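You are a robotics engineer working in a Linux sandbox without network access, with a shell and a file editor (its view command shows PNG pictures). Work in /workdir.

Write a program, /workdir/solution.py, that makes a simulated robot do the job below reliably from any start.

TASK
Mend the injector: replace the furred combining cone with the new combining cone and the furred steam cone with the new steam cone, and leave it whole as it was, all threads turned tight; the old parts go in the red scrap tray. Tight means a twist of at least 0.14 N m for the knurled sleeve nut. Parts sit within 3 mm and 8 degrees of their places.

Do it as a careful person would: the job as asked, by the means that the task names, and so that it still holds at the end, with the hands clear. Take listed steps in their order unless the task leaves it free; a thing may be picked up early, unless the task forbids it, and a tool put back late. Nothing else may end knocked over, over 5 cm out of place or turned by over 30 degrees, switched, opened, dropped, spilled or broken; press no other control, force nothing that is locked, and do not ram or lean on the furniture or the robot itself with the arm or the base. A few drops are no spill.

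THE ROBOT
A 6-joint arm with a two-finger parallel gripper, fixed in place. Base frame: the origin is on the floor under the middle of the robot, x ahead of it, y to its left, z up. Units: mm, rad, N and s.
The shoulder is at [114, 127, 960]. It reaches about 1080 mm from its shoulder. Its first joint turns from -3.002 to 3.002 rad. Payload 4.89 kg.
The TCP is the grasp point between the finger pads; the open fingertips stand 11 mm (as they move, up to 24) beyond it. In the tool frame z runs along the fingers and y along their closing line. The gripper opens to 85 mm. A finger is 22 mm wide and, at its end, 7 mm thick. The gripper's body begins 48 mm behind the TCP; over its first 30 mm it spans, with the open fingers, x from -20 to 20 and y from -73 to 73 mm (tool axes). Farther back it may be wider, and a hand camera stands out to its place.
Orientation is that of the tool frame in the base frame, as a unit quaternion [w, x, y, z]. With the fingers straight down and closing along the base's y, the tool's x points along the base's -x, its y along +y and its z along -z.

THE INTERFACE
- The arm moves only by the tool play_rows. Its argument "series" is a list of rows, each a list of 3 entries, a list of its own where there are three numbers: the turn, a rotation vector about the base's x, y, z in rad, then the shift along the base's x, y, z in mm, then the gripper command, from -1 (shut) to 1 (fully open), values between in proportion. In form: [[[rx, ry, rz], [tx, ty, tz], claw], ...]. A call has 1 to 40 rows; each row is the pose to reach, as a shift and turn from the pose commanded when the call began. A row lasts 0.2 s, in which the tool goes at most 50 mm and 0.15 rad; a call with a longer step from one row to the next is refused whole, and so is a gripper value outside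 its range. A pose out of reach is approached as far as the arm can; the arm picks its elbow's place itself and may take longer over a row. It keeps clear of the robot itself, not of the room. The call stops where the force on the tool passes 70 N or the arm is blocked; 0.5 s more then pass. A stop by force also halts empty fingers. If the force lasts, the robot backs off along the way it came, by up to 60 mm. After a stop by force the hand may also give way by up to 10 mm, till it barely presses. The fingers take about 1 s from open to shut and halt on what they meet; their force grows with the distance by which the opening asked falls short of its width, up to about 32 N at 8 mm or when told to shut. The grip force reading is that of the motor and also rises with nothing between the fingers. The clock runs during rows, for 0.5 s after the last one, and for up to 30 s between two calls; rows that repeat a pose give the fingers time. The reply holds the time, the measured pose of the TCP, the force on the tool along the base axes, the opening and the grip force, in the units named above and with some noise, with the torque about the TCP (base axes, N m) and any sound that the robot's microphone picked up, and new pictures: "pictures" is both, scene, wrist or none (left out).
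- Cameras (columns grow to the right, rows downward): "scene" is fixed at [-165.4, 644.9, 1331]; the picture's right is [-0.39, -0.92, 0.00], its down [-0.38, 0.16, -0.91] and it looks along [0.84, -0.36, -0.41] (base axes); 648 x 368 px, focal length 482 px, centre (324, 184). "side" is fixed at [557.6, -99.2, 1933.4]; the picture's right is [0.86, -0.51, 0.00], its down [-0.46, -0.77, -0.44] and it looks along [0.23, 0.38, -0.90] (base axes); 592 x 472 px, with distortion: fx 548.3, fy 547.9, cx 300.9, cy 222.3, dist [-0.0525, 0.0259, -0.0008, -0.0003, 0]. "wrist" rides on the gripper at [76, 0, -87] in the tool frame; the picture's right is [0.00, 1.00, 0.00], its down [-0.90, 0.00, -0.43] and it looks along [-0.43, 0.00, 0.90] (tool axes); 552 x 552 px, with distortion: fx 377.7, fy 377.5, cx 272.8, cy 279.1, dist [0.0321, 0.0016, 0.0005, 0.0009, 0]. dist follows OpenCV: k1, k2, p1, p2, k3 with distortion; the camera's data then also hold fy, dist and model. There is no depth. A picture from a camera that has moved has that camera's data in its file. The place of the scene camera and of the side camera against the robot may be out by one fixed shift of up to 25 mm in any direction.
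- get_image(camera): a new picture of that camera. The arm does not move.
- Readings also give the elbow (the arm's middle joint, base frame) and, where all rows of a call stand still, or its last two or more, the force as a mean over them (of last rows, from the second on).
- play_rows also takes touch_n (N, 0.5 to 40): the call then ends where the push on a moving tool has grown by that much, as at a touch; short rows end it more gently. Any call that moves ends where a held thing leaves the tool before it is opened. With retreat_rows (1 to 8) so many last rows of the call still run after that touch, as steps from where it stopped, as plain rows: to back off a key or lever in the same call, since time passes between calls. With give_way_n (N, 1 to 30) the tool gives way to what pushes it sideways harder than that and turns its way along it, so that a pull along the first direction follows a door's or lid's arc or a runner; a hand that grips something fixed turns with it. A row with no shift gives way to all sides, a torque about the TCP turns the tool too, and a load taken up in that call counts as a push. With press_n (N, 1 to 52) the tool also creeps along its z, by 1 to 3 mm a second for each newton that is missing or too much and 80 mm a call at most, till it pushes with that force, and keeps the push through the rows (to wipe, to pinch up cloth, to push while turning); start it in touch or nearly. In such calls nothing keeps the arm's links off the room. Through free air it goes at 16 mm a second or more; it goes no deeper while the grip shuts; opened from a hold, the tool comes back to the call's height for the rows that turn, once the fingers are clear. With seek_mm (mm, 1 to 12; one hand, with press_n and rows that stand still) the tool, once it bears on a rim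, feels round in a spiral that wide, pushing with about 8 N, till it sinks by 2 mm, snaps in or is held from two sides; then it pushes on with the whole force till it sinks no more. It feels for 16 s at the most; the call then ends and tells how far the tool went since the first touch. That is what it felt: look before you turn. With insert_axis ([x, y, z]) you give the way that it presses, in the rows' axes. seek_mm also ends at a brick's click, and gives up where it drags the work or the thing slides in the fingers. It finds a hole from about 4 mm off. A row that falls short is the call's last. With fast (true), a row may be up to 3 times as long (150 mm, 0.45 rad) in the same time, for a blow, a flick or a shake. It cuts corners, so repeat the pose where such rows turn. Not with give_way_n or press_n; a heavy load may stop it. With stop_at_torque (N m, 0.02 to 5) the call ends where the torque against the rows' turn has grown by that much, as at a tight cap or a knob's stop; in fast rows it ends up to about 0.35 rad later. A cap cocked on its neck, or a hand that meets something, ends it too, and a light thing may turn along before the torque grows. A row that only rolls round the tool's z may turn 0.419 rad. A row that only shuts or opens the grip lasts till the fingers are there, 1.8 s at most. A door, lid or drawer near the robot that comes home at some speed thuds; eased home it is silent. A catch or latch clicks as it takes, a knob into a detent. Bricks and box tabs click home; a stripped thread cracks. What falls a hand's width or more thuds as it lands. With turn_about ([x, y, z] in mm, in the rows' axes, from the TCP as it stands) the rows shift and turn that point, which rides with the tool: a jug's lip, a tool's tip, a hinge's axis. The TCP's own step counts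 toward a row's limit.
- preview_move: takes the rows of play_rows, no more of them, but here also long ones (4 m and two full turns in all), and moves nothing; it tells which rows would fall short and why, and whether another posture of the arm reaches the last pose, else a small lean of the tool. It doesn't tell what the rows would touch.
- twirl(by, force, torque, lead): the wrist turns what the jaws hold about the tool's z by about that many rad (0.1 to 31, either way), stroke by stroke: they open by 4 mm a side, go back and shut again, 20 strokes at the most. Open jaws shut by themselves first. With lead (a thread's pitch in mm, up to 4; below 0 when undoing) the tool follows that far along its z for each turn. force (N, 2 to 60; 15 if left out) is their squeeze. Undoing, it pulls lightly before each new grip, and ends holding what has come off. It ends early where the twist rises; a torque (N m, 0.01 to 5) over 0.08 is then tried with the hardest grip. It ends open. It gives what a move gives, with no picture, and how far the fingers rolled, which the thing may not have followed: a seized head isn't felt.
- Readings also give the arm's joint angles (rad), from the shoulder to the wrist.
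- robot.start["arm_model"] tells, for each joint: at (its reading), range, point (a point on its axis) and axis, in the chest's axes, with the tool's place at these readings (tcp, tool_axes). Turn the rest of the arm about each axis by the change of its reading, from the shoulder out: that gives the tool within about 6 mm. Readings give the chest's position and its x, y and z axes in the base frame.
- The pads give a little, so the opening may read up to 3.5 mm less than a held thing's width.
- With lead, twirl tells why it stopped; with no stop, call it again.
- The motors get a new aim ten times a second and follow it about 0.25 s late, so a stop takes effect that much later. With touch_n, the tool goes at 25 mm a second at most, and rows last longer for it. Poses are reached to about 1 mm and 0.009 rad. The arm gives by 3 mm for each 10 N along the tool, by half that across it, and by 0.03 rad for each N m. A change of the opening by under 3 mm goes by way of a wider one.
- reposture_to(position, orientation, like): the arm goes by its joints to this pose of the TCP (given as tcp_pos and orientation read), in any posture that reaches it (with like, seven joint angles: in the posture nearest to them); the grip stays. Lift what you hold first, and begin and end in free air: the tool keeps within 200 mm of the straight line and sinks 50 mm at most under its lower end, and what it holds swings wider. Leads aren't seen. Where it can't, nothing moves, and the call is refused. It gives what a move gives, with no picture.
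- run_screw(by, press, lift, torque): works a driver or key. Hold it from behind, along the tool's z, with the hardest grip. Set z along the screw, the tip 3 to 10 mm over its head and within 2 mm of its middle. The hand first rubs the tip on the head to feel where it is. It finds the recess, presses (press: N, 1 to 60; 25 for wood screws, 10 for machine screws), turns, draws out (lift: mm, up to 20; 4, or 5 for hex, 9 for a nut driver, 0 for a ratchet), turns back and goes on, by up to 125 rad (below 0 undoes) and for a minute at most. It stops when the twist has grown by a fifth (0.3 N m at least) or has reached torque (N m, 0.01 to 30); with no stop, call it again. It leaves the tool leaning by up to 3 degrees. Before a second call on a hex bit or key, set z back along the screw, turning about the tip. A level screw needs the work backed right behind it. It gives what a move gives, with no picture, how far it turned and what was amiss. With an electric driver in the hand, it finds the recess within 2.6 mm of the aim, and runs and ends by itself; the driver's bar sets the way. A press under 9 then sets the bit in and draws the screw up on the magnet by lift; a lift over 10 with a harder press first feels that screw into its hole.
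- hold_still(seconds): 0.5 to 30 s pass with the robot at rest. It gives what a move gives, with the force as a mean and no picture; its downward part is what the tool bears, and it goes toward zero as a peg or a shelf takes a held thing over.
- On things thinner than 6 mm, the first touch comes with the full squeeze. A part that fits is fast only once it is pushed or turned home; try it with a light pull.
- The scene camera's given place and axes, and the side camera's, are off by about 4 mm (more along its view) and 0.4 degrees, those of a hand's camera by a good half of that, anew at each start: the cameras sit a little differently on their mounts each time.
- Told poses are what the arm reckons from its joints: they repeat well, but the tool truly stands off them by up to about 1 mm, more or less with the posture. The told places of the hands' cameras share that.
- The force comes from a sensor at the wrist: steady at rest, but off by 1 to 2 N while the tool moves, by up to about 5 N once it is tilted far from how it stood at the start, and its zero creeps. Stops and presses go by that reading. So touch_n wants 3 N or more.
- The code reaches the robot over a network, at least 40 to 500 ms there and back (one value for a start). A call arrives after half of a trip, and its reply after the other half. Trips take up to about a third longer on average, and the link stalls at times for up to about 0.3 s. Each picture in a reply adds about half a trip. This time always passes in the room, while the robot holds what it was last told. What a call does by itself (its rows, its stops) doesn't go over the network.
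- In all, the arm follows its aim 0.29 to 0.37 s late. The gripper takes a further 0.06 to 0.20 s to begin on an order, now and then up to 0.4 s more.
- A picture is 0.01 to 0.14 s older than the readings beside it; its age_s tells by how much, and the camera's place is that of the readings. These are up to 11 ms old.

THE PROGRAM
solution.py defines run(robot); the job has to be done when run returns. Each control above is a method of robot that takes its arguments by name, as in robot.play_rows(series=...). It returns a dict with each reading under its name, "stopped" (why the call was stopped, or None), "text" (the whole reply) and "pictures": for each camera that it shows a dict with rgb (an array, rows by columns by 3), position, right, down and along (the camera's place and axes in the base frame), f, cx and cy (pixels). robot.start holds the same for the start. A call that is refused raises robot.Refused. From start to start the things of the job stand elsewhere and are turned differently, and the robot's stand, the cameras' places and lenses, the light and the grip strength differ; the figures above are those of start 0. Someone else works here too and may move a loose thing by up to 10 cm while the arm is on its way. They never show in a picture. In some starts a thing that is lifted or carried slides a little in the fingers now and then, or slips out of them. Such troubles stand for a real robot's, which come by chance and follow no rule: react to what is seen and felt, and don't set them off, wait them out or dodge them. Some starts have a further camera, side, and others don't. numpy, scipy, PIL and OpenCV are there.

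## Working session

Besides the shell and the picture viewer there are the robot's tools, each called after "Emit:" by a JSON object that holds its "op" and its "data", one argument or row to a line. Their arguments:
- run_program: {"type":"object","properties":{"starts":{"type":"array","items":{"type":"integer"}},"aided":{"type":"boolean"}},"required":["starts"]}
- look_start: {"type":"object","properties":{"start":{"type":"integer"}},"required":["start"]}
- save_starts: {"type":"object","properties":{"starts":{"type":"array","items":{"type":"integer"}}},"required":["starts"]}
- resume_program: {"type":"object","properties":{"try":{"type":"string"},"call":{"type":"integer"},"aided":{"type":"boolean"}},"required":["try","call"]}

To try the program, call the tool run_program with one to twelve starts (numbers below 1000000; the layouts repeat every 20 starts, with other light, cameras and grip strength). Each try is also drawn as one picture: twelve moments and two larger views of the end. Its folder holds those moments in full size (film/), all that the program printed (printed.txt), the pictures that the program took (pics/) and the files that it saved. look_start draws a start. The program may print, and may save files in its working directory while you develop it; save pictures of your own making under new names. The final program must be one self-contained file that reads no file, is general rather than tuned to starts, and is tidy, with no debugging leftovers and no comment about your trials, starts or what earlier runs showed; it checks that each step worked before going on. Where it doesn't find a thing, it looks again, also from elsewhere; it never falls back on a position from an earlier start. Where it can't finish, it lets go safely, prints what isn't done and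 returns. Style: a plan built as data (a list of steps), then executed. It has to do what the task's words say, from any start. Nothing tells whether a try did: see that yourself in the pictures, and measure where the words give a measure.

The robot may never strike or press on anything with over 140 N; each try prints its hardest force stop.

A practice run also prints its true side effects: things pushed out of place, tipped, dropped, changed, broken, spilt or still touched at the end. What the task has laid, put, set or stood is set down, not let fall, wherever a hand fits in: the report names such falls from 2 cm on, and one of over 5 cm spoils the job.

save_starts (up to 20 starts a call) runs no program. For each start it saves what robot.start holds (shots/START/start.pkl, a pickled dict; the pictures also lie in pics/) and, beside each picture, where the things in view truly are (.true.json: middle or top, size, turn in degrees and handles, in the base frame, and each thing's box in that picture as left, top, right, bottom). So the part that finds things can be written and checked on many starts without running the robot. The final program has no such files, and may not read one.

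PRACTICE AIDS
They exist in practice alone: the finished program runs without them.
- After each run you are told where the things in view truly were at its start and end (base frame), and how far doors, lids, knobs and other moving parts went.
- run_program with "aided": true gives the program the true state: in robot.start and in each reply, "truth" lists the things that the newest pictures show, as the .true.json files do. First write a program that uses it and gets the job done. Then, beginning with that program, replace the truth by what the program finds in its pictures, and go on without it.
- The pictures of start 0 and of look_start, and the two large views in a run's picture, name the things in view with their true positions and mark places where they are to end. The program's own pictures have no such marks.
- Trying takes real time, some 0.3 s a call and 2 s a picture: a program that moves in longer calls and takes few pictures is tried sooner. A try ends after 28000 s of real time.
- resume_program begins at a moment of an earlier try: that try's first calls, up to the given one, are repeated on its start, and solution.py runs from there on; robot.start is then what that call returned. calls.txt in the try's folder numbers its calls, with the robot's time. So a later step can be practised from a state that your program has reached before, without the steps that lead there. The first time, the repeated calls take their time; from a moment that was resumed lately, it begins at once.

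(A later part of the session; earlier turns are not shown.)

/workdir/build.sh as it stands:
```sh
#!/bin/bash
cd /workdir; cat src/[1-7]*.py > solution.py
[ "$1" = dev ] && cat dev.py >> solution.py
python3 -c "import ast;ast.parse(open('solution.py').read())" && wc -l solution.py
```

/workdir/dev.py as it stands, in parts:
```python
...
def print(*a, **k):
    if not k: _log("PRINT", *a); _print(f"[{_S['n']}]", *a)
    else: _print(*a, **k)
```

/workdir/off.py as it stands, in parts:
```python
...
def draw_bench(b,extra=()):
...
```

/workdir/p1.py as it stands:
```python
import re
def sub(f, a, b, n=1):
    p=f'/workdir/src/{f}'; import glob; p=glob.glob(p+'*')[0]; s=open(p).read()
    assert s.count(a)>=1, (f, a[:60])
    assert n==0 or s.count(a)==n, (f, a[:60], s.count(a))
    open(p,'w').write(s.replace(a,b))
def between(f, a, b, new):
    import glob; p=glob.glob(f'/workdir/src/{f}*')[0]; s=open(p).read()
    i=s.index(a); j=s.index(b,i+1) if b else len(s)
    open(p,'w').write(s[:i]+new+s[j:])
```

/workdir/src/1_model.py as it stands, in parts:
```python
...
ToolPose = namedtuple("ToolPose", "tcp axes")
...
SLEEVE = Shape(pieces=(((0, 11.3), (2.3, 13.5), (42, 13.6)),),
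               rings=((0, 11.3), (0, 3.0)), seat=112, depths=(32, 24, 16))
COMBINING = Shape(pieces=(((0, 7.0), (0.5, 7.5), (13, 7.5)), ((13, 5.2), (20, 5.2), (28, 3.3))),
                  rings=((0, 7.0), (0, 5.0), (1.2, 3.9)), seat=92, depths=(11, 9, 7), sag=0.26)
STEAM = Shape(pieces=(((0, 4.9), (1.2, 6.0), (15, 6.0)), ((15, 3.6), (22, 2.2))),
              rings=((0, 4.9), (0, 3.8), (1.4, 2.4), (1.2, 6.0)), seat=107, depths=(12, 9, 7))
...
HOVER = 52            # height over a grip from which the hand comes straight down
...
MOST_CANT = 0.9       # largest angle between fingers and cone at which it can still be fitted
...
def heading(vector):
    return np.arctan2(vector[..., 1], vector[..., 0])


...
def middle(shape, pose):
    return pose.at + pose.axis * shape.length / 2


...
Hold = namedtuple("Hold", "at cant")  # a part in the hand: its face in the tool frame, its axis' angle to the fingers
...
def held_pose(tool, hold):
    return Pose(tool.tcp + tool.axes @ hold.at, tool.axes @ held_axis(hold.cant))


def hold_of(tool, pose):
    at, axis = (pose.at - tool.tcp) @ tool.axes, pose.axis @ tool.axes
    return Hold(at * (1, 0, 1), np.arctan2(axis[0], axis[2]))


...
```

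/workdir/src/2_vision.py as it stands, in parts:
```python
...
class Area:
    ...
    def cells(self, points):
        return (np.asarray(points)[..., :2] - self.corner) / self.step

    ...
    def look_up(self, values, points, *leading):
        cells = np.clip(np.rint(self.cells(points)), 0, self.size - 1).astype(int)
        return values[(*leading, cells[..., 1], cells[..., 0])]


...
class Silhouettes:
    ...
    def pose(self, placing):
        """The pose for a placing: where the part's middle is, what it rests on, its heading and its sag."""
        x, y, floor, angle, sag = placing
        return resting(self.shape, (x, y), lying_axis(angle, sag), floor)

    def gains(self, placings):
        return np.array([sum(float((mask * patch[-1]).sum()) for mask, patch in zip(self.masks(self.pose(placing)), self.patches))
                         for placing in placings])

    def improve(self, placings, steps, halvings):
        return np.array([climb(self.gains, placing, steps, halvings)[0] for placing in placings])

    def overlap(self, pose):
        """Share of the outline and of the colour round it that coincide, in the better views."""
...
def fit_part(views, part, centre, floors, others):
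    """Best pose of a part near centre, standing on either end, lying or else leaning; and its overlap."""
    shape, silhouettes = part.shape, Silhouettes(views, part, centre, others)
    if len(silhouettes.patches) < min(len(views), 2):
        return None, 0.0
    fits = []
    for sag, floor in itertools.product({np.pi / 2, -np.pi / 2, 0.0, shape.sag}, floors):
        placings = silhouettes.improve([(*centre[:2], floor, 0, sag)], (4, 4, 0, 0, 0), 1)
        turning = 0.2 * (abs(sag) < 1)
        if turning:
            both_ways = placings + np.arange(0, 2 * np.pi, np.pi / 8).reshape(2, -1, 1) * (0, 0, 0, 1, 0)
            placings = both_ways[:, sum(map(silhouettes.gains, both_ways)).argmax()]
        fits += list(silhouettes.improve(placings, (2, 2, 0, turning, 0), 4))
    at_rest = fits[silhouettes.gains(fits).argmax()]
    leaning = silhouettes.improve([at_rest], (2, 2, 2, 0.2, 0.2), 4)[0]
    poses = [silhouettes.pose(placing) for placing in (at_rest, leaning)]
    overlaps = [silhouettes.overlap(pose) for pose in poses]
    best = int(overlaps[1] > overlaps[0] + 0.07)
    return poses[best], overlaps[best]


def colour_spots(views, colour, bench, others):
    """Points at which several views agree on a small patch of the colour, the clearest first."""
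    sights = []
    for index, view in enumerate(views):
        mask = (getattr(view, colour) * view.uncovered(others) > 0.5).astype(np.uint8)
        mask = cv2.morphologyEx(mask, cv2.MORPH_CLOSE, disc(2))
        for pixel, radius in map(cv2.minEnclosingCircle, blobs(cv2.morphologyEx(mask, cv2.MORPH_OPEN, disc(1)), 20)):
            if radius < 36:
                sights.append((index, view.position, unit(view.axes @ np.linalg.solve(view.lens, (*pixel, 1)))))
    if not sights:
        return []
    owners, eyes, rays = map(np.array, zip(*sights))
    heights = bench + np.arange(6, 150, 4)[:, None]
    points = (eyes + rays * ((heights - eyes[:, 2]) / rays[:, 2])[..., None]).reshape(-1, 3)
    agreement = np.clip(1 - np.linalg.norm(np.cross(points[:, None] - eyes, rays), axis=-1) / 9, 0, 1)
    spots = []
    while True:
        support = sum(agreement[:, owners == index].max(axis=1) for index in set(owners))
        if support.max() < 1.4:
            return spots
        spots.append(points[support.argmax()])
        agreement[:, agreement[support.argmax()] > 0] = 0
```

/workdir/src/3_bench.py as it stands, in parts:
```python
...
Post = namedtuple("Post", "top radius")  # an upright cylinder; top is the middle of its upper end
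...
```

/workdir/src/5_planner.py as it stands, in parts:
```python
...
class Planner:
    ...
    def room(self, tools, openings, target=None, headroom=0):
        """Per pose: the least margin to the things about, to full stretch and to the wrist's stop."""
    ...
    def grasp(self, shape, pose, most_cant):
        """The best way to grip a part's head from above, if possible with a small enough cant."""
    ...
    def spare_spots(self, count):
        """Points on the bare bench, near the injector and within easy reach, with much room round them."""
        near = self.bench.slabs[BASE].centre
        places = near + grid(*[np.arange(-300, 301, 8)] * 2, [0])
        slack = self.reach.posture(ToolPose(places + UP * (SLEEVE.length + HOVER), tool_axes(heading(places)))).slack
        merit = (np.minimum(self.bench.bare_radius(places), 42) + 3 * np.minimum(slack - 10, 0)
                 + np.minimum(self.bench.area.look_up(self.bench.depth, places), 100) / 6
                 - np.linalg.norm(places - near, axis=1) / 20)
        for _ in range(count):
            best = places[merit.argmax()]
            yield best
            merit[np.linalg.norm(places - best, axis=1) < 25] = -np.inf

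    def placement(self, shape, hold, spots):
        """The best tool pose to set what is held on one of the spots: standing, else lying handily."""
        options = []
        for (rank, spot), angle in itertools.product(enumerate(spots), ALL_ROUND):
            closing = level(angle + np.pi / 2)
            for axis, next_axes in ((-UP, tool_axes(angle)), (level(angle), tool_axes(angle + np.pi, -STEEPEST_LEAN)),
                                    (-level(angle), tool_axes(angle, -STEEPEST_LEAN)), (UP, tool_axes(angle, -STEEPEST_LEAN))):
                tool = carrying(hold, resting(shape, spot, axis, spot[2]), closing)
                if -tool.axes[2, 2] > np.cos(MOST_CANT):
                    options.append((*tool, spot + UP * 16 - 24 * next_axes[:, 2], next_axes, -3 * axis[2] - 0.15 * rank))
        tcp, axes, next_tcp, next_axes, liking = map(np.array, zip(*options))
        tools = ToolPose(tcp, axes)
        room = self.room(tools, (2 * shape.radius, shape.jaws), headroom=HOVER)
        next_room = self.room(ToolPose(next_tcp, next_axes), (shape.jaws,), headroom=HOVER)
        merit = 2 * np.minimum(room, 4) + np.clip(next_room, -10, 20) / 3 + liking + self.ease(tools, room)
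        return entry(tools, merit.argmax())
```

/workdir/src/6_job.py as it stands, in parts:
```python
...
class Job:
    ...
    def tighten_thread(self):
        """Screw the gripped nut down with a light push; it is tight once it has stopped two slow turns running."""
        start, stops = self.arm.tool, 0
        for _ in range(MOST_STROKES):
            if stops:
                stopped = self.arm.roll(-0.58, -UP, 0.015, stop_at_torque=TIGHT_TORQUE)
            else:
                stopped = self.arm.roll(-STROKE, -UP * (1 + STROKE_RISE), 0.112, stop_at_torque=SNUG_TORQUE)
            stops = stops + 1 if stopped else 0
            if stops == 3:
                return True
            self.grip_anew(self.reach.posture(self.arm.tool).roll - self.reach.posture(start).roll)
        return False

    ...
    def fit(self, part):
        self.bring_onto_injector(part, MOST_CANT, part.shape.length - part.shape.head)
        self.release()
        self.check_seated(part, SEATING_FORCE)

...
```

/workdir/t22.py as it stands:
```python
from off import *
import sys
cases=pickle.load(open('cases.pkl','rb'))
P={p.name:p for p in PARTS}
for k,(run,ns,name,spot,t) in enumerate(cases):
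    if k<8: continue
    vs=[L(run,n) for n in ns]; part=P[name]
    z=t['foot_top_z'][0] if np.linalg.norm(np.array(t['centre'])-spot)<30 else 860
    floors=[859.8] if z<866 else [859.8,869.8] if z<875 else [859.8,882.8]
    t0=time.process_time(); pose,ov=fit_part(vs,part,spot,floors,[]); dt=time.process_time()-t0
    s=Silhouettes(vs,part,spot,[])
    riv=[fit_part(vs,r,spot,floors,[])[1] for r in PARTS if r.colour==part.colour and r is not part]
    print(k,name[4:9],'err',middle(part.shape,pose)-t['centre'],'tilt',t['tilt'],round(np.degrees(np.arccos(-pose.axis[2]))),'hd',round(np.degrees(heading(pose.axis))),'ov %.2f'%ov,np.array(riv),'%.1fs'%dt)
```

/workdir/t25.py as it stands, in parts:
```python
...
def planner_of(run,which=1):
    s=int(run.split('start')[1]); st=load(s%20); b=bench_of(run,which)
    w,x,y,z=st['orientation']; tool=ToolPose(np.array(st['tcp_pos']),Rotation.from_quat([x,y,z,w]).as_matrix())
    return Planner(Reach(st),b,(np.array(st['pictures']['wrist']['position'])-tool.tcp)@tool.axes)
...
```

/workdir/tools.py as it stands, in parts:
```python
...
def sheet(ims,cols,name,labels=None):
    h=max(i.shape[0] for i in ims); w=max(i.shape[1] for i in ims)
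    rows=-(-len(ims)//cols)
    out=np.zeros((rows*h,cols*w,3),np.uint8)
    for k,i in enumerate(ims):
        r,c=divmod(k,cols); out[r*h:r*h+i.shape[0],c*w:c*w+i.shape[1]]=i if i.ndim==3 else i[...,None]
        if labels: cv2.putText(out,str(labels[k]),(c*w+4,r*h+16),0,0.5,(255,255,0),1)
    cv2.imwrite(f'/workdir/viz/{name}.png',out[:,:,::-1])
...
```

```bash
cd /workdir && python3 - <<'EOF'
from p1 import *
sub('2','best = int(overlaps[1] > overlaps[0] + 0.07)','best = int(overlaps[1] > overlaps[0] + 0.07 and leaning[2] > min(floors) - 2)')
EOF
sed -i 's/if k<8: continue/if k in (1,5,6,7): continue/' t22.py; python3 t22.py | sed -n '1,4p;26,45p' | cut -c1-110
cat > t26.py <<'EOF'
from t25 import *
ims=[];lab=[]
for s in (0,1,5,7,17,4,9,14):
    p=planner_of(f'015_start{s}'); b=p.bench
    t0=time.process_time(); sp=list(p.spare_spots(12))
    hold=Hold(np.array([0,0,-7.6]),0.); g=p.placement(SLEEVE,hold,sp); pose=held_pose(g,hold)
    g2=p.grasp(SLEEVE,pose,0.06); R=lambda g,sh,t=None:p.room(ToolPose(g.tcp[None],g.axes[None]),(2*sh.radius,sh.jaws),t,HOVER)[0]
    print(s,'nut',pose.at,'room %.0f'%R(g,SLEEVE),'depth %.0f'%b.area.look_up(b.depth,pose.at),'cant %.2f'%hold_of(g2,pose).cant,'%.1fs'%(time.process_time()-t0),end=' | ')
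    b.loose.append(Post(pose.at,14.6)); sp2=list(p.spare_spots(12)); ex=[pose.at]
    for sh,hold in ((COMBINING,Hold(np.array([-4.55,0,18.47]),np.pi/2)),(STEAM,Hold(np.array([5,0,20.]),-np.pi/2))):
        g=p.placement(sh,hold,sp2); pose=held_pose(g,hold); g2=p.grasp(sh,pose,MOST_CANT)
        print(pose.at[:2].round(),'hd%.0f'%np.degrees(heading(pose.axis)),'room %.0f'%R(g,sh),'next %.0f'%R(g2,sh),'cant %.2f'%hold_of(g2,pose).cant,end=' | ')
    print()
    im=draw_bench(b,sp); c=b.area.cells(middle(sh,pose)); im=im[::-1].copy()
    cv2.arrowedLine(im,tuple(int(x) for x in b.area.cells(pose.at)),tuple(int(x) for x in b.area.cells(pose.at+30*pose.axis)),(255,0,0),2)
    ims.append(im[::-1][160:480,160:480]); lab.append(s)
sheet(ims,4,'a',lab)
EOF
python3 t26.py
```

```text
0 combi err [-255.56  552.6    -0.2 ] tilt 0 180 hd 0 ov 0.59 [0.42 0.55] 0.1s
2 combi err [-24.02  -2.77  -4.7 ] tilt 116 90 hd -3 ov 0.47 [0.83 0.46] 0.1s
3 combi err [-218.96  434.73    1.8 ] tilt 116 180 hd 0 ov 0.66 [0.44 0.61] 0.1s
4 combi err [-224.3   431.79    4.18] tilt 116 14 hd -176 ov 0.73 [0.42 0.55] 0.1s
29 combi err [ 0.63  0.62 -0.2 ] tilt 0 0 hd 0 ov 0.88 [0.27 0.78] 0.2s
30 steam err [-0.07 -0.02 -0.2 ] tilt 90 90 hd 124 ov 0.83 [0.19 0.62] 0.1s
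31 steam err [ 0.33 -0.02 -0.2 ] tilt 90 90 hd 124 ov 0.85 [0.19 0.63] 0.1s
32 steam err [ 0.49  0.13 -0.2 ] tilt 90 90 hd 136 ov 0.88 [0.19 0.62] 0.1s
33 steam err [-0.48  0.51 -3.2 ] tilt 92 90 hd -153 ov 0.73 [0.28 0.57] 0.1s
34 steam err [-0.16  0.1  -0.2 ] tilt 92 90 hd -149 ov 0.89 [0.2  0.59] 0.1s
35 steam err [-0.16 -0.15 -0.2 ] tilt 92 90 hd 150 ov 0.89 [0.2  0.62] 0.1s
36 steam err [-0.16  0.1  -0.2 ] tilt 92 90 hd -149 ov 0.89 [0.2  0.59] 0.1s
37 combi err [-0.03  0.52 -0.2 ] tilt 0 0 hd 0 ov 0.92 [0.27 0.74] 0.1s
38 steam err [ 0.23  0.51 -0.2 ] tilt 0 0 hd 0 ov 0.90 [0.19 0.7 ] 0.1s
39 combi err [ 0.04  0.74 -0.7 ] tilt 90 90 hd -42 ov 0.91 [0.28 0.66] 0.1s
40 combi err [ 0.13  0.74 -0.7 ] tilt 90 90 hd -59 ov 0.91 [0.32 0.67] 0.1s
41 combi err [-0.45  0.56 -0.21] tilt 75 75 hd -58 ov 0.91 [0.28 0.7 ] 0.1s
42 combi err [ 0.35  0.38 -0.7 ] tilt 90 90 hd -119 ov 0.93 [0.34 0.65] 0.1s
43 combi err [-0.14  1.02  0.3 ] tilt 90 90 hd -31 ov 0.90 [0.32 0.71] 0.1s
44 combi err [-1.15  1.27 -0.21] tilt 75 75 hd -20 ov 0.90 [0.3  0.73] 0.1s
45 combi err [-0.39  0.37 -0.2 ] tilt 0 0 hd 0 ov 0.88 [0.26 0.72] 0.1s
46 steam err [-0.57 -0.39 -0.2 ] tilt 0 0 hd 0 ov 0.92 [0.17 0.67] 0.1s
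47 combi err [ 0.49 -0.13 -0.2 ] tilt 0 0 hd 0 ov 0.90 [0.28 0.77] 0.2s
48 steam err [ 0.16 -0.59 -0.2 ] tilt 0 0 hd 0 ov 0.90 [0.19 0.65] 0.1s
0 nut [646.82 610.8  901.65] room 19 depth 194 cant 0.00 0.4s | [537. 567.] hd15 room 5 next 4 cant 0.77 | [540. 568.] hd15 room 5 next 4 cant 0.77 | 
1 nut [735.07 431.95 901.88] room 17 depth 94 cant 0.00 0.4s | [554. 572.] hd15 room 5 next 4 cant 0.77 | [556. 573.] hd15 room 5 next 4 cant 0.77 | 
5 nut [577.4  684.44 902.17] room 18 depth 203 cant 0.00 0.4s | [482. 641.] hd-60 room 5 next 4 cant 0.97 | [484. 638.] hd-60 room 5 next 4 cant 1.17 | 
7 nut [503.78 615.74 901.98] room 20 depth 72 cant 0.00 0.4s | [362. 787.] hd-15 room 5 next 4 cant 0.77 | [366. 778.] hd30 room 5 next 4 cant 0.77 | 
17 nut [692.06 369.16 901.66] room 22 depth 57 cant 0.00 0.4s | [597. 453.] hd60 room 5 next 4 cant 0.77 | [593. 465.] hd-0 room 5 next 4 cant 0.77 | 
4 nut [761.75 485.2  901.56] room 27 depth 187 cant 0.00 0.4s | [594. 439.] hd90 room 5 next 4 cant 0.77 | [612. 428.] hd60 room 5 next 4 cant 0.77 | 
9 nut [573.31 633.09 901.84] room 22 depth 201 cant 0.00 0.4s | [662. 501.] hd60 room 5 next 4 cant 0.77 | [664. 504.] hd60 room 5 next 4 cant 0.77 | 
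14 nut [624.63 643.4  902.07] room 24 depth 230 cant 0.00 0.4s | [709. 566.] hd75 room 5 next 4 cant 0.77 | [702. 513.] hd75 room 5 next 4 cant 0.77 | 
```

View /workdir/viz/a.png

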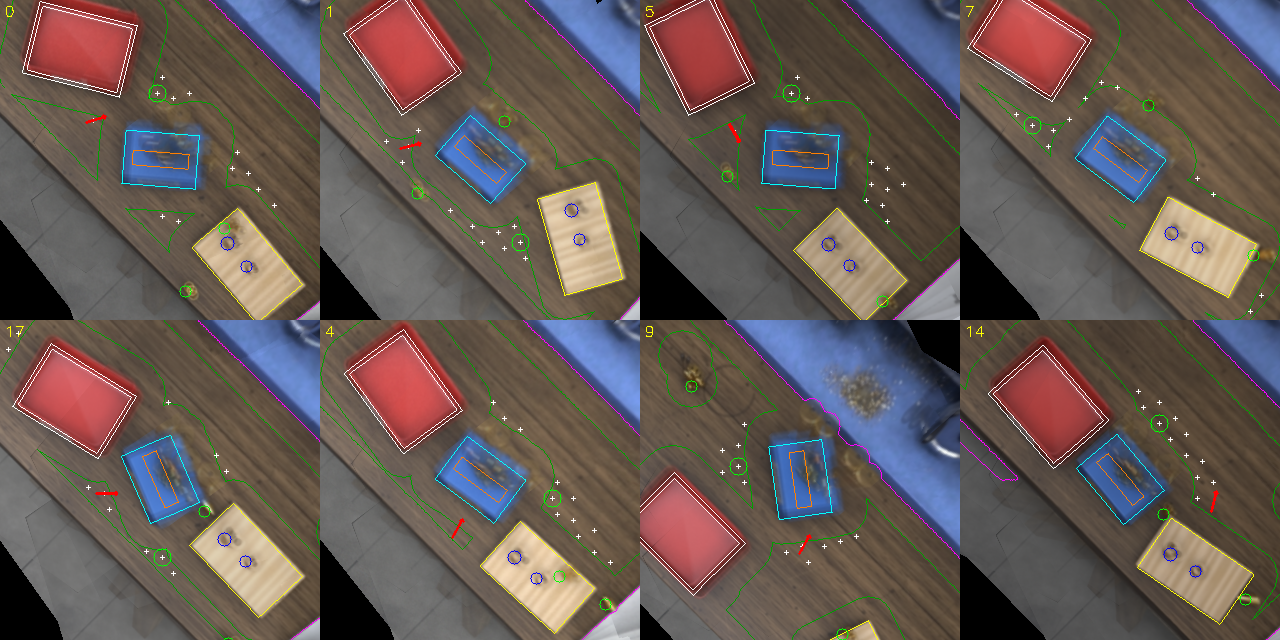

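```bash
cd /workdir && python3 - <<'EOF'
from p1 import *
between('2','    poses = [silhouettes.pose(placing) for placing in (at_rest, leaning)]','def colour_spots','''    if silhouettes.overlap(silhouettes.pose(leaning)) - LEANING_DOUBT > silhouettes.overlap(silhouettes.pose(at_rest)):
        return silhouettes.pose(leaning), silhouettes.overlap(silhouettes.pose(leaning)) - LEANING_DOUBT
''')
between('2','    at_rest = fits[','def colour_spots','''    at_rest = fits[silhouettes.gains(fits).argmax()]
    leaning = silhouettes.improve([at_rest], (2, 2, 2, 0.2, 0.2), 4)[0]
    doubts = (0.0, 0.07 if leaning[2] > min(floors) - 2 else 1.0)
    poses = map(silhouettes.pose, (at_rest, leaning))
    return max(((pose, silhouettes.overlap(pose) - doubt) for pose, doubt in zip(poses, doubts)), key=lambda fit: fit[1])


''')
sub('5','axis=1) < 25] = -np.inf','axis=1) < 32] = -np.inf')
sub('5','-3 * axis[2] - 0.15 * rank','-3 * axis[2] - 0.1 * rank')
sub('6','spare_spots(12)','spare_spots(24)')
EOF
sed -i 's/spare_spots(12)/spare_spots(24)/g' t26.py; python3 t26.py; python3 t22.py | sed -n '1,4p;26,28p' | cut -c1-110; ./build.sh dev
```

```text
0 nut [758.82 498.8  901.65] room 21 depth 194 cant 0.00 0.6s | [537. 567.] hd15 room 5 next 4 cant 0.77 | [540. 568.] hd15 room 5 next 4 cant 0.77 | 
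1 nut [735.07 423.95 901.88] room 23 depth 88 cant 0.00 0.5s | [554. 572.] hd15 room 5 next 4 cant 0.77 | [556. 573.] hd15 room 5 next 4 cant 0.77 | 
5 nut [569.4  684.44 902.17] room 21 depth 198 cant 0.00 0.5s | [544. 496.] hd120 room 5 next 4 cant 0.77 | [564. 491.] hd60 room 5 next 4 cant 0.77 | 
7 nut [503.78 615.74 901.98] room 20 depth 72 cant 0.00 0.6s | [362. 787.] hd-15 room 5 next 4 cant 0.77 | [366. 778.] hd30 room 5 next 4 cant 0.77 | 
17 nut [692.06 369.16 901.66] room 22 depth 57 cant 0.00 0.6s | [597. 453.] hd60 room 5 next 4 cant 0.77 | [593. 465.] hd-0 room 5 next 4 cant 0.77 | 
4 nut [761.75 485.2  901.56] room 27 depth 187 cant 0.00 0.6s | [586. 447.] hd90 room 5 next 4 cant 0.77 | [612. 428.] hd60 room 5 next 4 cant 0.77 | 
9 nut [573.31 641.09 901.84] room 24 depth 207 cant 0.00 0.6s | [662. 501.] hd60 room 5 next 4 cant 0.77 | [664. 504.] hd60 room 5 next 4 cant 0.77 | 
14 nut [616.63 651.4  902.07] room 31 depth 231 cant 0.00 0.6s | [738. 543.] hd60 room 5 next 4 cant 0.77 | [739. 546.] hd60 room 5 next 4 cant 0.77 | 
0 combi err [-255.56  552.6    -0.2 ] tilt 0 180 hd 0 ov 0.59 [0.42 0.55] 0.1s
2 combi err [-24.02  -2.77  -4.7 ] tilt 116 90 hd -3 ov 0.47 [0.83 0.46] 0.1s
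3 combi err [-218.96  434.73    1.8 ] tilt 116 180 hd 0 ov 0.66 [0.44 0.54] 0.1s
4 combi err [-224.3   431.79    4.18] tilt 116 14 hd -176 ov 0.66 [0.42 0.55] 0.1s
29 combi err [ 0.63  0.62 -0.2 ] tilt 0 0 hd 0 ov 0.88 [0.27 0.71] 0.2s
30 steam err [-0.07 -0.02 -0.2 ] tilt 90 90 hd 124 ov 0.83 [0.19 0.62] 0.1s
31 steam err [ 0.33 -0.02 -0.2 ] tilt 90 90 hd 124 ov 0.85 [0.19 0.63] 0.1s
1492 solution.py
```

Emit:
{"op": "run_program", "data": {
  "starts": [2,3,6,8,10,11,12,13],
  "aided": true
}}

```text
start 2: the program ran to its end; ended at 571 s after 248 calls; force stops 0; side effects: none; picture: runs/016_start2/film.png
truly, at the start (base frame, mm): injector body middle [658.0, 585.0, 899.0], turned -82.0 degrees; new combining cone middle [747.0, 308.0, 874.0], turned -2.0 degrees; new steam cone middle [774.0, 389.0, 871.0], turned 95.0 degrees; knurled sleeve nut middle [658.0, 585.0, 951.0], turned -82.0 degrees; red scrap tray top [489.0, 690.0, 864.0], turned 130.0 degrees; cone board middle [697.0, 389.0, 873.0], turned -43.0 degrees
truly, at the end (base frame, mm): injector body middle [658.0, 586.0, 899.0], turned -82.0 degrees; new combining cone middle [659.0, 586.0, 938.0], turned 13.0 degrees; new steam cone middle [659.0, 586.0, 956.0], turned 109.0 degrees; knurled sleeve nut middle [658.0, 586.0, 951.0], turned 1.0 degrees; furred combining cone middle [470.0, 712.0, 878.0], turned 8.0 degrees; furred steam cone middle [507.0, 669.0, 875.0], turned -7.0 degrees; red scrap tray top [489.0, 690.0, 864.0], turned 130.0 degrees; cone board middle [697.0, 389.0, 873.0], turned -43.0 degrees; red scrap tray middle [489.0, 690.0, 874.0], turned -50.0 degrees
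truly, parts that move: whistle valve lever turns from 0 (shut) to 12 (open) degrees: -0 at the start, -0 to -0 on the way, -0 at the end; cross slide handwheel turns from 0 (shut) to 360 (open) degrees: 0 at the start, 0 to 0 on the way, 0 at the end; tool post lever turns from 0 (shut) to 90 (open) degrees: 0 at the start, 0 to 0 on the way, 0 at the end; large carriage handwheel turns from 0 (shut) to 360 (open) degrees: -0 at the start, -0 to -0 on the way, -0 at the end; feed lever turns from 0 (shut) to 50 (open) degrees: 0 at the start, 0 to 0 on the way, 0 at the end; top slide slides from -8 (shut) to 30 (open) mm: -0 at the start, -0 to -0 on the way, -0 at the end; small top slide handwheel turns from 0 (shut) to 360 (open) degrees: -0 at the start, -0 to -0 on the way, -0 at the end; cross slide slides from -20 (shut) to 12 (open) mm: 0 at the start, 0 to 0 on the way, 0 at the end
[248] The injector is mended.

start 3: the program ran to its end; ended at 639 s after 244 calls; force stops 0; side effects: none; picture: runs/016_start3/film.png
truly, at the start (base frame, mm): injector body middle [600.0, 666.0, 899.0], turned -36.0 degrees; new combining cone middle [613.0, 417.0, 884.0], turned -161.0 degrees; new steam cone middle [477.0, 455.0, 871.0], turned -18.0 degrees; knurled sleeve nut middle [600.0, 666.0, 951.0], turned -36.0 degrees; red scrap tray top [479.0, 599.0, 864.0], turned 142.0 degrees; red scrap tray middle [479.0, 599.0, 874.0], turned -38.0 degrees
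truly, at the end (base frame, mm): injector body middle [599.0, 666.0, 899.0], turned -36.0 degrees; new combining cone middle [599.0, 665.0, 938.0], turned -131.0 degrees; new steam cone middle [599.0, 665.0, 956.0], turned -4.0 degrees; knurled sleeve nut middle [599.0, 666.0, 951.0], turned 32.0 degrees; furred combining cone middle [457.0, 618.0, 878.0], turned -96.0 degrees; furred steam cone middle [501.0, 583.0, 875.0], turned -96.0 degrees; red scrap tray top [479.0, 599.0, 864.0], turned 142.0 degrees; red scrap tray middle [479.0, 599.0, 874.0], turned -38.0 degrees; cone board middle [691.0, 399.0, 873.0], turned -40.0 degrees; cross slide handwheel middle [764.0, 695.0, 998.0], turned to 0.0 degrees (shut 0.0, open 360.0); union nut middle [431.0, 827.0, 888.0], turned -33.0 degrees; whistle valve lever middle [418.0, 836.0, 893.0], turned to -0.0 degrees (shut 0.0, open 12.0); whistle valve middle [432.0, 827.0, 875.0], turned -33.0 degrees
truly, parts that move: whistle valve lever turns from 0 (shut) to 12 (open) degrees: -0 at the start, -0 to -0 on the way, -0 at the end; speed dial turns from -120 (shut) to 120 (open) degrees: 40 at the start, 40 to 40 on the way, 40 at the end; direction switch turns from -45 (shut) to 45 (open) degrees: 45 at the start, 45 to 45 on the way, 45 at the end; cross slide handwheel turns from 0 (shut) to 360 (open) degrees: 0 at the start, 0 to 0 on the way, 0 at the end; tool post lever turns from 0 (shut) to 90 (open) degrees: 0 at the start, 0 to 0 on the way, 0 at the end; red stop button slides from 0 (shut) to 5 (open) mm: -0 at the start, -0 to -0 on the way, -0 at the end; large carriage handwheel turns from 0 (shut) to 360 (open) degrees: -0 at the start, -0 to -0 on the way, -0 at the end; top slide slides from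 -8 (shut) to 30 (open) mm: -0 at the start, -0 to -0 on the way, -0 at the end
[244] The injector is mended.

start 6: the program ran to its end; ended at 685 s after 260 calls; force stops 0; side effects: none; picture: runs/016_start6/film.png
truly, at the start (base frame, mm): injector body middle [610.0, 541.0, 899.0], turned -77.0 degrees; new combining cone middle [580.0, 436.0, 874.0], turned 12.0 degrees; new steam cone middle [764.0, 459.0, 871.0], turned -34.0 degrees; knurled sleeve nut middle [610.0, 541.0, 951.0], turned -77.0 degrees; red scrap tray top [500.0, 704.0, 864.0], turned 154.0 degrees; cone board middle [732.0, 383.0, 873.0], turned -49.0 degrees
truly, at the end (base frame, mm): injector body middle [607.0, 540.0, 899.0], turned -82.0 degrees; new combining cone middle [608.0, 540.0, 938.0], turned -37.0 degrees; new steam cone middle [608.0, 540.0, 956.0], turned -44.0 degrees; knurled sleeve nut middle [607.0, 540.0, 951.0], turned -115.0 degrees; furred combining cone middle [476.0, 715.0, 878.0], turned -107.0 degrees; furred steam cone middle [526.0, 692.0, 875.0], turned -113.0 degrees; red scrap tray top [500.0, 704.0, 864.0], turned 154.0 degrees; cone board middle [732.0, 383.0, 873.0], turned -49.0 degrees; red scrap tray middle [500.0, 704.0, 874.0], turned -26.0 degrees
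truly, parts that move: whistle valve lever turns from 0 (shut) to 12 (open) degrees: -0 at the start, -0 to -0 on the way, -0 at the end; cross slide handwheel turns from 0 (shut) to 360 (open) degrees: 0 at the start, 0 to 0 on the way, 0 at the end; large carriage handwheel turns from 0 (shut) to 360 (open) degrees: -0 at the start, -0 to -0 on the way, -0 at the end; feed lever turns from 0 (shut) to 50 (open) degrees: 0 at the start, 0 to 0 on the way, 0 at the end; tool post lever turns from 0 (shut) to 90 (open) degrees: 0 at the start, 0 to 0 on the way, 0 at the end; top slide slides from -8 (shut) to 30 (open) mm: -0 at the start, -0 to -0 on the way, -0 at the end; small top slide handwheel turns from 0 (shut) to 360 (open) degrees: -0 at the start, -0 to -0 on the way, -0 at the end; cross slide slides from -20 (shut) to 12 (open) mm: 0 at the start, 0 to 0 on the way, 0 at the end
[260] The injector is mended.

start 8: the program ran to its end; ended at 643 s after 260 calls; force stops 0; side effects: none; picture: runs/016_start8/film.png
truly, at the start (base frame, mm): injector body middle [527.0, 626.0, 899.0], turned -44.0 degrees; new combining cone middle [679.0, 426.0, 884.0], turned 3.0 degrees; new steam cone middle [453.0, 563.0, 871.0], turned 79.0 degrees; knurled sleeve nut middle [527.0, 626.0, 951.0], turned -44.0 degrees; red scrap tray top [400.0, 754.0, 864.0], turned 148.0 degrees
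truly, at the end (base frame, mm): injector body middle [527.0, 627.0, 899.0], turned -45.0 degrees; new combining cone middle [527.0, 627.0, 938.0], turned 15.0 degrees; new steam cone middle [528.0, 628.0, 956.0], turned 49.0 degrees; knurled sleeve nut middle [527.0, 627.0, 951.0], turned 27.0 degrees; furred combining cone middle [373.0, 766.0, 878.0], turned 46.0 degrees; furred steam cone middle [424.0, 742.0, 875.0], turned -105.0 degrees; red scrap tray top [400.0, 754.0, 864.0], turned 148.0 degrees; cone board middle [649.0, 454.0, 873.0], turned -38.0 degrees; red scrap tray middle [400.0, 754.0, 874.0], turned -32.0 degrees
truly, parts that move: whistle valve lever turns from 0 (shut) to 12 (open) degrees: -0 at the start, -0 to -0 on the way, -0 at the end; cross slide handwheel turns from 0 (shut) to 360 (open) degrees: 0 at the start, 0 to 0 on the way, 0 at the end; large carriage handwheel turns from 0 (shut) to 360 (open) degrees: -0 at the start, -0 to -0 on the way, -0 at the end; feed lever turns from 0 (shut) to 50 (open) degrees: 0 at the start, 0 to 0 on the way, 0 at the end; tool post lever turns from 0 (shut) to 90 (open) degrees: 0 at the start, 0 to 0 on the way, 0 at the end; top slide slides from -8 (shut) to 30 (open) mm: -0 at the start, -0 to -0 on the way, -0 at the end; direction switch turns from -45 (shut) to 45 (open) degrees: 45 at the start, 45 to 45 on the way, 45 at the end; red stop button slides from 0 (shut) to 5 (open) mm: -0 at the start, -0 to -0 on the way, -0 at the end
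[260] The injector is mended.

start 10: the program ran to its end; ended at 638 s after 262 calls; force stops 0; side effects: none; picture: runs/016_start10/film.png
truly, at the start (base frame, mm): injector body middle [679.0, 605.0, 899.0], turned -28.0 degrees; new combining cone middle [479.0, 497.0, 874.0], turned -68.0 degrees; new steam cone middle [577.0, 585.0, 871.0], turned 114.0 degrees; knurled sleeve nut middle [679.0, 605.0, 951.0], turned -28.0 degrees; red scrap tray top [436.0, 608.0, 864.0], turned 138.0 degrees
truly, at the end (base frame, mm): injector body middle [678.0, 608.0, 899.0], turned -26.0 degrees; new combining cone middle [678.0, 608.0, 938.0], turned 7.0 degrees; new steam cone middle [678.0, 609.0, 956.0], turned 9.0 degrees; knurled sleeve nut middle [678.0, 608.0, 951.0], turned 58.0 degrees; furred combining cone middle [416.0, 627.0, 878.0], turned 64.0 degrees; furred steam cone middle [458.0, 590.0, 875.0], turned -86.0 degrees; red scrap tray top [436.0, 608.0, 864.0], turned 138.0 degrees; red scrap tray middle [436.0, 608.0, 874.0], turned -42.0 degrees; cone board middle [676.0, 402.0, 873.0], turned -42.0 degrees; cross slide handwheel middle [729.0, 731.0, 998.0], turned to 0.0 degrees (shut 0.0, open 360.0); tool post lever middle [776.0, 812.0, 1101.0], turned to 0.0 degrees (shut 0.0, open 90.0)
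truly, parts that move: whistle valve lever turns from 0 (shut) to 12 (open) degrees: -0 at the start, -0 to -0 on the way, -0 at the end; cross slide handwheel turns from 0 (shut) to 360 (open) degrees: 0 at the start, 0 to 0 on the way, 0 at the end; direction switch turns from -45 (shut) to 45 (open) degrees: 45 at the start, 45 to 45 on the way, 45 at the end; tool post lever turns from 0 (shut) to 90 (open) degrees: 0 at the start, 0 to 0 on the way, 0 at the end; speed dial turns from -120 (shut) to 120 (open) degrees: 40 at the start, 40 to 40 on the way, 40 at the end; red stop button slides from 0 (shut) to 5 (open) mm: -0 at the start, -0 to -0 on the way, -0 at the end; large carriage handwheel turns from 0 (shut) to 360 (open) degrees: -0 at the start, -0 to -0 on the way, -0 at the end; top slide slides from -8 (shut) to 30 (open) mm: -0 at the start, -0 to -0 on the way, -0 at the end
[262] The injector is mended.

start 11: the program ran to its end; ended at 1497 s after 529 calls; force stops 0; side effects: none; picture: runs/016_start11/film.png
truly, at the start (base frame, mm): injector body middle [598.0, 667.0, 899.0], turned -45.0 degrees; new combining cone middle [667.0, 613.0, 874.0], turned 86.0 degrees; new steam cone middle [613.0, 500.0, 871.0], turned 115.0 degrees; knurled sleeve nut middle [598.0, 667.0, 951.0], turned -45.0 degrees; red scrap tray top [491.0, 796.0, 864.0], turned 133.0 degrees
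truly, at the end (base frame, mm): injector body middle [596.0, 672.0, 899.0], turned -44.0 degrees; new combining cone middle [596.0, 671.0, 938.0], turned 112.0 degrees; new steam cone middle [596.0, 671.0, 956.0], turned 119.0 degrees; knurled sleeve nut middle [596.0, 672.0, 951.0], turned 3.0 degrees; furred combining cone middle [480.0, 789.0, 878.0], turned -30.0 degrees; furred steam cone middle [499.0, 770.0, 875.0], turned -45.0 degrees; red scrap tray top [491.0, 796.0, 864.0], turned 133.0 degrees; cone board middle [679.0, 509.0, 873.0], turned -45.0 degrees; red scrap tray middle [491.0, 796.0, 874.0], turned -47.0 degrees
truly, parts that move: cross slide handwheel turns from 0 (shut) to 360 (open) degrees: 0 at the start, 0 to 0 on the way, 0 at the end; large carriage handwheel turns from 0 (shut) to 360 (open) degrees: -0 at the start, -0 to -0 on the way, -0 at the end; feed lever turns from 0 (shut) to 50 (open) degrees: 0 at the start, 0 to 0 on the way, 0 at the end; tool post lever turns from 0 (shut) to 90 (open) degrees: 0 at the start, 0 to 0 on the way, 0 at the end; top slide slides from -8 (shut) to 30 (open) mm: -0 at the start, -0 to -0 on the way, -0 at the end; small top slide handwheel turns from 0 (shut) to 360 (open) degrees: -0 at the start, -0 to -0 on the way, -0 at the end; cross slide slides from -20 (shut) to 12 (open) mm: 0 at the start, 0 to 0 on the way, 0 at the end; tailstock clamp lever turns from 0 (shut) to 60 (open) degrees: 0 at the start, 0 to 0 on the way, 0 at the end
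[280] screw the sleeve nut on tight: the sleeve nut does not come tight
[411] screw the sleeve nut on tight: the sleeve nut does not come tight
[529] The injector is mended.

start 12: the program ran to its end; ended at 606 s after 245 calls; force stops 0; side effects: none; picture: runs/016_start12/film.png
truly, at the start (base frame, mm): injector body middle [549.0, 623.0, 899.0], turned -85.0 degrees; new combining cone middle [571.0, 453.0, 874.0], turned -138.0 degrees; new steam cone middle [521.0, 510.0, 871.0], turned -136.0 degrees; knurled sleeve nut middle [549.0, 623.0, 951.0], turned -85.0 degrees; red scrap tray top [439.0, 754.0, 864.0], turned 150.0 degrees; red scrap tray middle [439.0, 754.0, 874.0], turned -30.0 degrees
truly, at the end (base frame, mm): injector body middle [551.0, 621.0, 899.0], turned -83.0 degrees; new combining cone middle [551.0, 622.0, 938.0], turned -124.0 degrees; new steam cone middle [550.0, 622.0, 956.0], turned -111.0 degrees; knurled sleeve nut middle [551.0, 621.0, 951.0], turned -7.0 degrees; furred combining cone middle [415.0, 766.0, 878.0], turned -142.0 degrees; furred steam cone middle [465.0, 741.0, 875.0], turned -143.0 degrees; red scrap tray top [439.0, 754.0, 864.0], turned 150.0 degrees; cone board middle [686.0, 500.0, 873.0], turned -29.0 degrees; red scrap tray middle [439.0, 754.0, 874.0], turned -30.0 degrees
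truly, parts that move: whistle valve lever turns from 0 (shut) to 12 (open) degrees: -0 at the start, -0 to -0 on the way, -0 at the end; cross slide handwheel turns from 0 (shut) to 360 (open) degrees: 0 at the start, 0 to 0 on the way, 0 at the end; tool post lever turns from 0 (shut) to 90 (open) degrees: 0 at the start, 0 to 0 on the way, 0 at the end; large carriage handwheel turns from 0 (shut) to 360 (open) degrees: -0 at the start, -0 to -0 on the way, -0 at the end; feed lever turns from 0 (shut) to 50 (open) degrees: 0 at the start, 0 to 0 on the way, 0 at the end; top slide slides from -8 (shut) to 30 (open) mm: -0 at the start, -0 to -0 on the way, -0 at the end; small top slide handwheel turns from 0 (shut) to 360 (open) degrees: -0 at the start, -0 to -0 on the way, -0 at the end; cross slide slides from -20 (shut) to 12 (open) mm: 0 at the start, 0 to 0 on the way, 0 at the end
[245] The injector is mended.

start 13: the program ran to its end; ended at 1059 s after 370 calls; force stops 0; side effects: none; picture: runs/016_start13/film.png
truly, at the start (base frame, mm): injector body middle [666.0, 569.0, 899.0], turned -44.0 degrees; new combining cone middle [753.0, 531.0, 874.0], turned -36.0 degrees; new steam cone middle [786.0, 318.0, 871.0], turned -144.0 degrees; knurled sleeve nut middle [666.0, 569.0, 951.0], turned -44.0 degrees; red scrap tray top [512.0, 700.0, 864.0], turned 133.0 degrees
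truly, at the end (base frame, mm): injector body middle [663.0, 568.0, 899.0], turned -70.0 degrees; new combining cone middle [663.0, 569.0, 938.0], turned -62.0 degrees; new steam cone middle [663.0, 569.0, 956.0], turned 174.0 degrees; knurled sleeve nut middle [663.0, 568.0, 951.0], turned -2.0 degrees; furred combining cone middle [492.0, 724.0, 878.0], turned 31.0 degrees; furred steam cone middle [531.0, 683.0, 875.0], turned 54.0 degrees; red scrap tray top [512.0, 700.0, 864.0], turned 133.0 degrees; red scrap tray middle [512.0, 700.0, 874.0], turned -47.0 degrees; cone board middle [803.0, 396.0, 873.0], turned -43.0 degrees
truly, parts that move: whistle valve lever turns from 0 (shut) to 12 (open) degrees: -0 at the start, -0 to -0 on the way, -0 at the end; cross slide handwheel turns from 0 (shut) to 360 (open) degrees: 0 at the start, 0 to 0 on the way, 0 at the end; large carriage handwheel turns from 0 (shut) to 360 (open) degrees: -0 at the start, -0 to -0 on the way, -0 at the end; feed lever turns from 0 (shut) to 50 (open) degrees: 0 at the start, 0 to 0 on the way, 0 at the end; tool post lever turns from 0 (shut) to 90 (open) degrees: 0 at the start, 0 to 0 on the way, 0 at the end; top slide slides from -8 (shut) to 30 (open) mm: -0 at the start, -0 to -0 on the way, -0 at the end; direction switch turns from -45 (shut) to 45 (open) degrees: 45 at the start, 45 to 45 on the way, 45 at the end; small top slide handwheel turns from 0 (shut) to 360 (open) degrees: -0 at the start, -0 to -0 on the way, -0 at the end
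[250] screw the sleeve nut on tight: a move was refused (row 1 steps farther than a row can; nothing moved)
[369] The injector is mended.
```

```bash
cd /workdir && ./lg 016_start13 192 252 f | grep -v "^ \." | sed 's/stop_at_torque/sat/; s/the torque grew.*//' | cut -c1-130
```

```text
192 t485 play3 <[664.4 569.4 991.6] yaw30 tilt0> roll0.07 w0.0 F[-0.4, -0.6, -0.3] T-0.03
193 t487 play9 T4 <[664.2 569.4 990.7] yaw30 tilt0> roll0.07 w0.0 F[-0.1, -0.8, 0.2] T0.01 STOP row 5: touche
194 t489 play8 <[664.2 569.4 1042.2] yaw30 tilt0> roll0.07 w0.0 F[0.1, -0.6, -1.4] T-0.02
##### screw the sleeve nut on tight
== bring_onto_injector (sleeve nut, 0.060, 16, -4.400)
== sight_injector ()
195 t492 play5 <[694.1 519.3 1041.8] yaw0 tilt0> roll0.52 w0.0 F[0.1, -0.7, -1.0] T0.01
196 t493 play1 PIC <[694. 519.5 1041.9] yaw0 tilt0> roll0.52 w0.0 F[0.2, -0.7, -0.7] T0.0 
197 t498 play17 <[693.4 518.5 1041.6] yaw-120 tilt0> roll2.62 w0.0 F[-0.4, -1.2, -0.8] T0.0
198 t499 play1 PIC <[693.4 518.5 1041.6] yaw-120 tilt0> roll2.62 w0.0 F[-0.2, -1.2, -0.6] T0.0 
== inspect (sleeve nut, [670.96 461.98 880.85])
199 t504 play21 <[760. 456.2 955.3] yaw30 tilt0> roll-0.11 w0.0 F[-0.7, -1.1, -0.4] T0.0
200 t506 play1 PIC <[759.9 456.2 955.4] yaw30 tilt0> roll-0.11 w0.0 F[-0.6, -1.1, -0.4] T0.01 
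201 t508 play6 <[659.9 454.9 961.1] yaw30 tilt32> roll-0.05 w0.0 F[-1.6, -0.5, -0.5] T0.03
202 t509 play1 PIC <[660.1 454.9 961.2] yaw30 tilt32> roll-0.05 w0.0 F[-1.8, -0.5, -0.6] T0.01 
203 t514 play17 <[721.4 490.5 955.5] yaw-30 tilt0> roll1.00 w0.0 F[-0.5, -1.0, -0.4] T0.0
204 t515 play1 PIC <[721.5 490.5 955.6] yaw-30 tilt0> roll1.00 w0.0 F[-0.3, -1.1, -0.5] T-0.01 
== pick (sleeve nut, ([669.46 461.73 901.85], [0. 0. -1.]), 0.060)
205 t518 play1 <[721.5 490.5 955.6] yaw-30 tilt0> roll1.00 w35.0 F[-0.5, -1.2, -0.6] T-0.01
206 t522 play18 <[669.5 461.9 946. ] yaw60 tilt0> roll-0.57 w35.0 F[-0.7, -1.0, 0.0] T0.01
207 t524 play1 PIC <[669.5 461.9 946.2] yaw60 tilt0> roll-0.57 w35.0 F[-0.8, -0.9, -0.1] T0.01 
208 t528 play14 T4 <[671. 461.4 896.9] yaw60 tilt0> roll-0.58 w35.0 F[-0.1, -1.3, 0.0] T0.01
209 t530 play4 T4 <[669.8 461.4 894.5] yaw60 tilt0> roll-0.58 w35.0 F[0.0, -0.6, 0.8] T-0.02
210 t531 play1 <[669.9 461.3 894.7] yaw60 tilt0> roll-0.58 w28.1 F[0.7, -1.0, 1.3] T-0.03
211 t534 play8 <[669.3 461.2 946.3] yaw60 tilt0> roll-0.58 w28.1 F[-0.9, -0.9, -2.4] T-0.02
212 t539 play21 <[664.7 570.9 1016.5] yaw-195 tilt0> roll-2.29 w27.7 F[0.3, -1.2, -1.1] T0.0
213 t542 play9 T4 <[665.1 571.2 988.6] yaw-195 tilt0> roll-2.29 w27.7 F[-0.6, -0.8, -1.3] T0.01
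214 t546 play23 T4 <[665.2 569.7 975.8] yaw-195 tilt0> roll-2.29 w27.7 F[0.3, -1.3, -0.2] T0.0 STOP row 13: touch
215 t547 hold0 {'seconds': 0.6} <[665.2 569.8 975.9] yaw-195 tilt0> roll-2.29 w27.7 F[0.0, -1.1, -0.3] T0.0
216 t549 play6 {'press_n': 8} <[665.2 569.2 972. ] yaw-195 tilt0> roll-2.29 w27.7 F[0.9, -4.1, 6.8] T0.01
217 t560 play40 {'sat': 0.08} <[665.7 569. 968.5] yaw-87 tilt0> roll2.11 w27.7 F[2.2, -3.5, 4.0] T0.04
218 t562 play1 <[665.7 569. 968.5] yaw-87 tilt0> roll2.11 w37.2 F[-0.6, -1.1, 0.1] T0.01
219 t566 play12 <[663.6 571.3 966.3] yaw-195 tilt0> roll-2.28 w37.2 F[-0.3, -1.3, -1.0] T0.0
220 t568 play1 <[662.9 569.7 966.8] yaw-195 tilt0> roll-2.28 w28.1 F[-2.7, -6.6, 0.1] T0.0
221 t582 play40 {'sat': 0.08} <[664.3 567.4 966.2] yaw-88 tilt0> roll2.12 w27.7 F[-1.0, -11.9, 2.9] T0.03
222 t584 play1 <[664.4 567.3 966.1] yaw-88 tilt0> roll2.12 w36.9 F[-0.5, -1.0, -0.7] T0.0
223 t587 play12 <[663.1 574.2 964.8] yaw-195 tilt0> roll-2.28 w37.2 F[-1.1, -3.9, 0.3] T-0.02
224 t589 play1 <[663.3 571. 966.4] yaw-195 tilt1> roll-2.29 w27.0 F[-2.4, -12.7, 3.8] T-0.05
225 t598 play40 {'sat': 0.08} <[665.4 568.6 965. ] yaw-6 tilt0> roll0.70 w27.0 F[-2.2, -3.6, -0.5] T-0.03 STOP row 28: 
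226 t600 play1 <[665.4 568.5 965. ] yaw-6 tilt0> roll0.69 w37.6 F[-0.7, -1.0, -0.5] T0.02
227 t603 play8 <[663.9 572.1 965.2] yaw-195 tilt1> roll-2.28 w37.6 F[-0.5, -1.1, -0.5] T0.0
228 t605 play1 <[663.7 568.9 965.5] yaw-195 tilt0> roll-2.28 w27.7 F[-3.8, -10.1, 2.0] T0.0
229 t614 play39 {'sat': 0.19} <[663.5 568.9 965.4] yaw-229 tilt0> roll-1.70 w27.7 F[-4.7, -9.8, 2.4] T-0.05
230 t616 play1 <[663. 568.4 965.4] yaw-229 tilt0> roll-1.70 w37.2 F[-0.3, -0.9, -0.4] T-0.01
231 t618 play2 <[665. 573.2 964.2] yaw-195 tilt0> roll-2.29 w37.6 F[-2.0, -3.8, 0.8] T0.0
232 t620 play1 <[665.3 569.8 964.9] yaw-195 tilt0> roll-2.29 w28.1 F[-4.5, -12.7, 1.2] T0.02
233 t630 play40 {'sat': 0.08} <[667.3 573.1 963.7] yaw-87 tilt0> roll2.10 w28.1 F[3.6, -3.2, 1.0] T0.04
234 t632 play1 <[667.3 573.1 963.7] yaw-86 tilt0> roll2.10 w37.2 F[-0.6, -0.8, -0.7] T-0.02
235 t635 play12 <[662.5 572.1 962.4] yaw-196 tilt1> roll-2.28 w37.2 F[-0.9, -1.4, -0.5] T-0.01
236 t637 play1 <[662.6 572.7 962.6] yaw-196 tilt1> roll-2.27 w27.7 F[0.9, 1.4, -0.2] T0.05
237 t648 play40 {'sat': 0.08} <[661.4 567.9 962.3] yaw-88 tilt1> roll2.12 w27.0 F[-6.7, -12.4, 1.7] T0.03
238 t651 play1 <[660.2 567.4 961.7] yaw-88 tilt1> roll2.13 w37.6 F[-0.7, -1.1, -0.5] T0.0
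239 t654 play12 <[666.1 574.9 961.6] yaw-195 tilt1> roll-2.29 w38.0 F[-1.4, -3.0, 0.1] T0.0
240 t656 play1 <[665.1 572.7 962. ] yaw-195 tilt0> roll-2.29 w27.0 F[-5.2, -9.1, 1.2] T0.04
241 t667 play40 {'sat': 0.08} <[668.4 579.1 961.4] yaw-87 tilt1> roll2.11 w27.0 F[5.0, 9.3, 1.5] T0.04
242 t670 play1 <[668.9 579.4 961.2] yaw-87 tilt1> roll2.11 w37.6 F[-1.4, -1.0, -0.8] T-0.02
243 t673 play12 <[663.5 568.8 960.6] yaw-195 tilt1> roll-2.29 w38.8 F[5.7, 6.4, -1.5] T-0.03
244 t674 play1 <[662.9 570.9 962. ] yaw-195 tilt1> roll-2.29 w27.0 F[3.5, 9.5, 1.3] T0.04
245 t682 play40 {'sat': 0.08} <[665.4 564.9 960.8] yaw4 tilt1> roll0.52 w27.0 F[-1.0, -0.7, -0.8] T-0.1 STOP row 28: 
246 t684 play1 <[665.4 564.9 960.8] yaw4 tilt1> roll0.52 w37.6 F[-0.5, -0.6, -1.2] T0.01
247 t686 play8 <[663.4 570.1 960.2] yaw-195 tilt1> roll-2.29 w38.4 F[-3.7, -5.5, -0.6] T-0.03
248 t688 play1 <[664.3 566.6 961.1] yaw-194 tilt1> roll-2.30 w27.7 F[-4.6, -13.9, 1.5] T0.01
249 t694 play39 {'sat': 0.19} <[664.9 567.8 961.1] yaw-210 tilt0> roll-2.03 w27.4 F[-0.7, -1.5, 0.1] T-0.09 STOP row 19: 
250 t696 play1 <[664.9 567.8 961.1] yaw-210 tilt0> roll-2.03 w36.9 F[-0.5, -0.9, -0.4] T0.04
PRINT screw the sleeve nut on tight: a move was refused (row 1 steps farther than a row can; nothing moved)
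== regroup ()
251 t699 play8 <[664.9 567.7 1012.7] yaw-210 tilt0> roll-2.03 w36.9 F[-1.5, -1.3, -1.4] T0.01
== survey ([664.34 570.74 859.85], 859.855)
252 t701 play1 <[664.9 567.8 1012.7] yaw-210 tilt0> roll-2.03 w0.0 F[-0.9, -0.8, -0.9] T0.01
```

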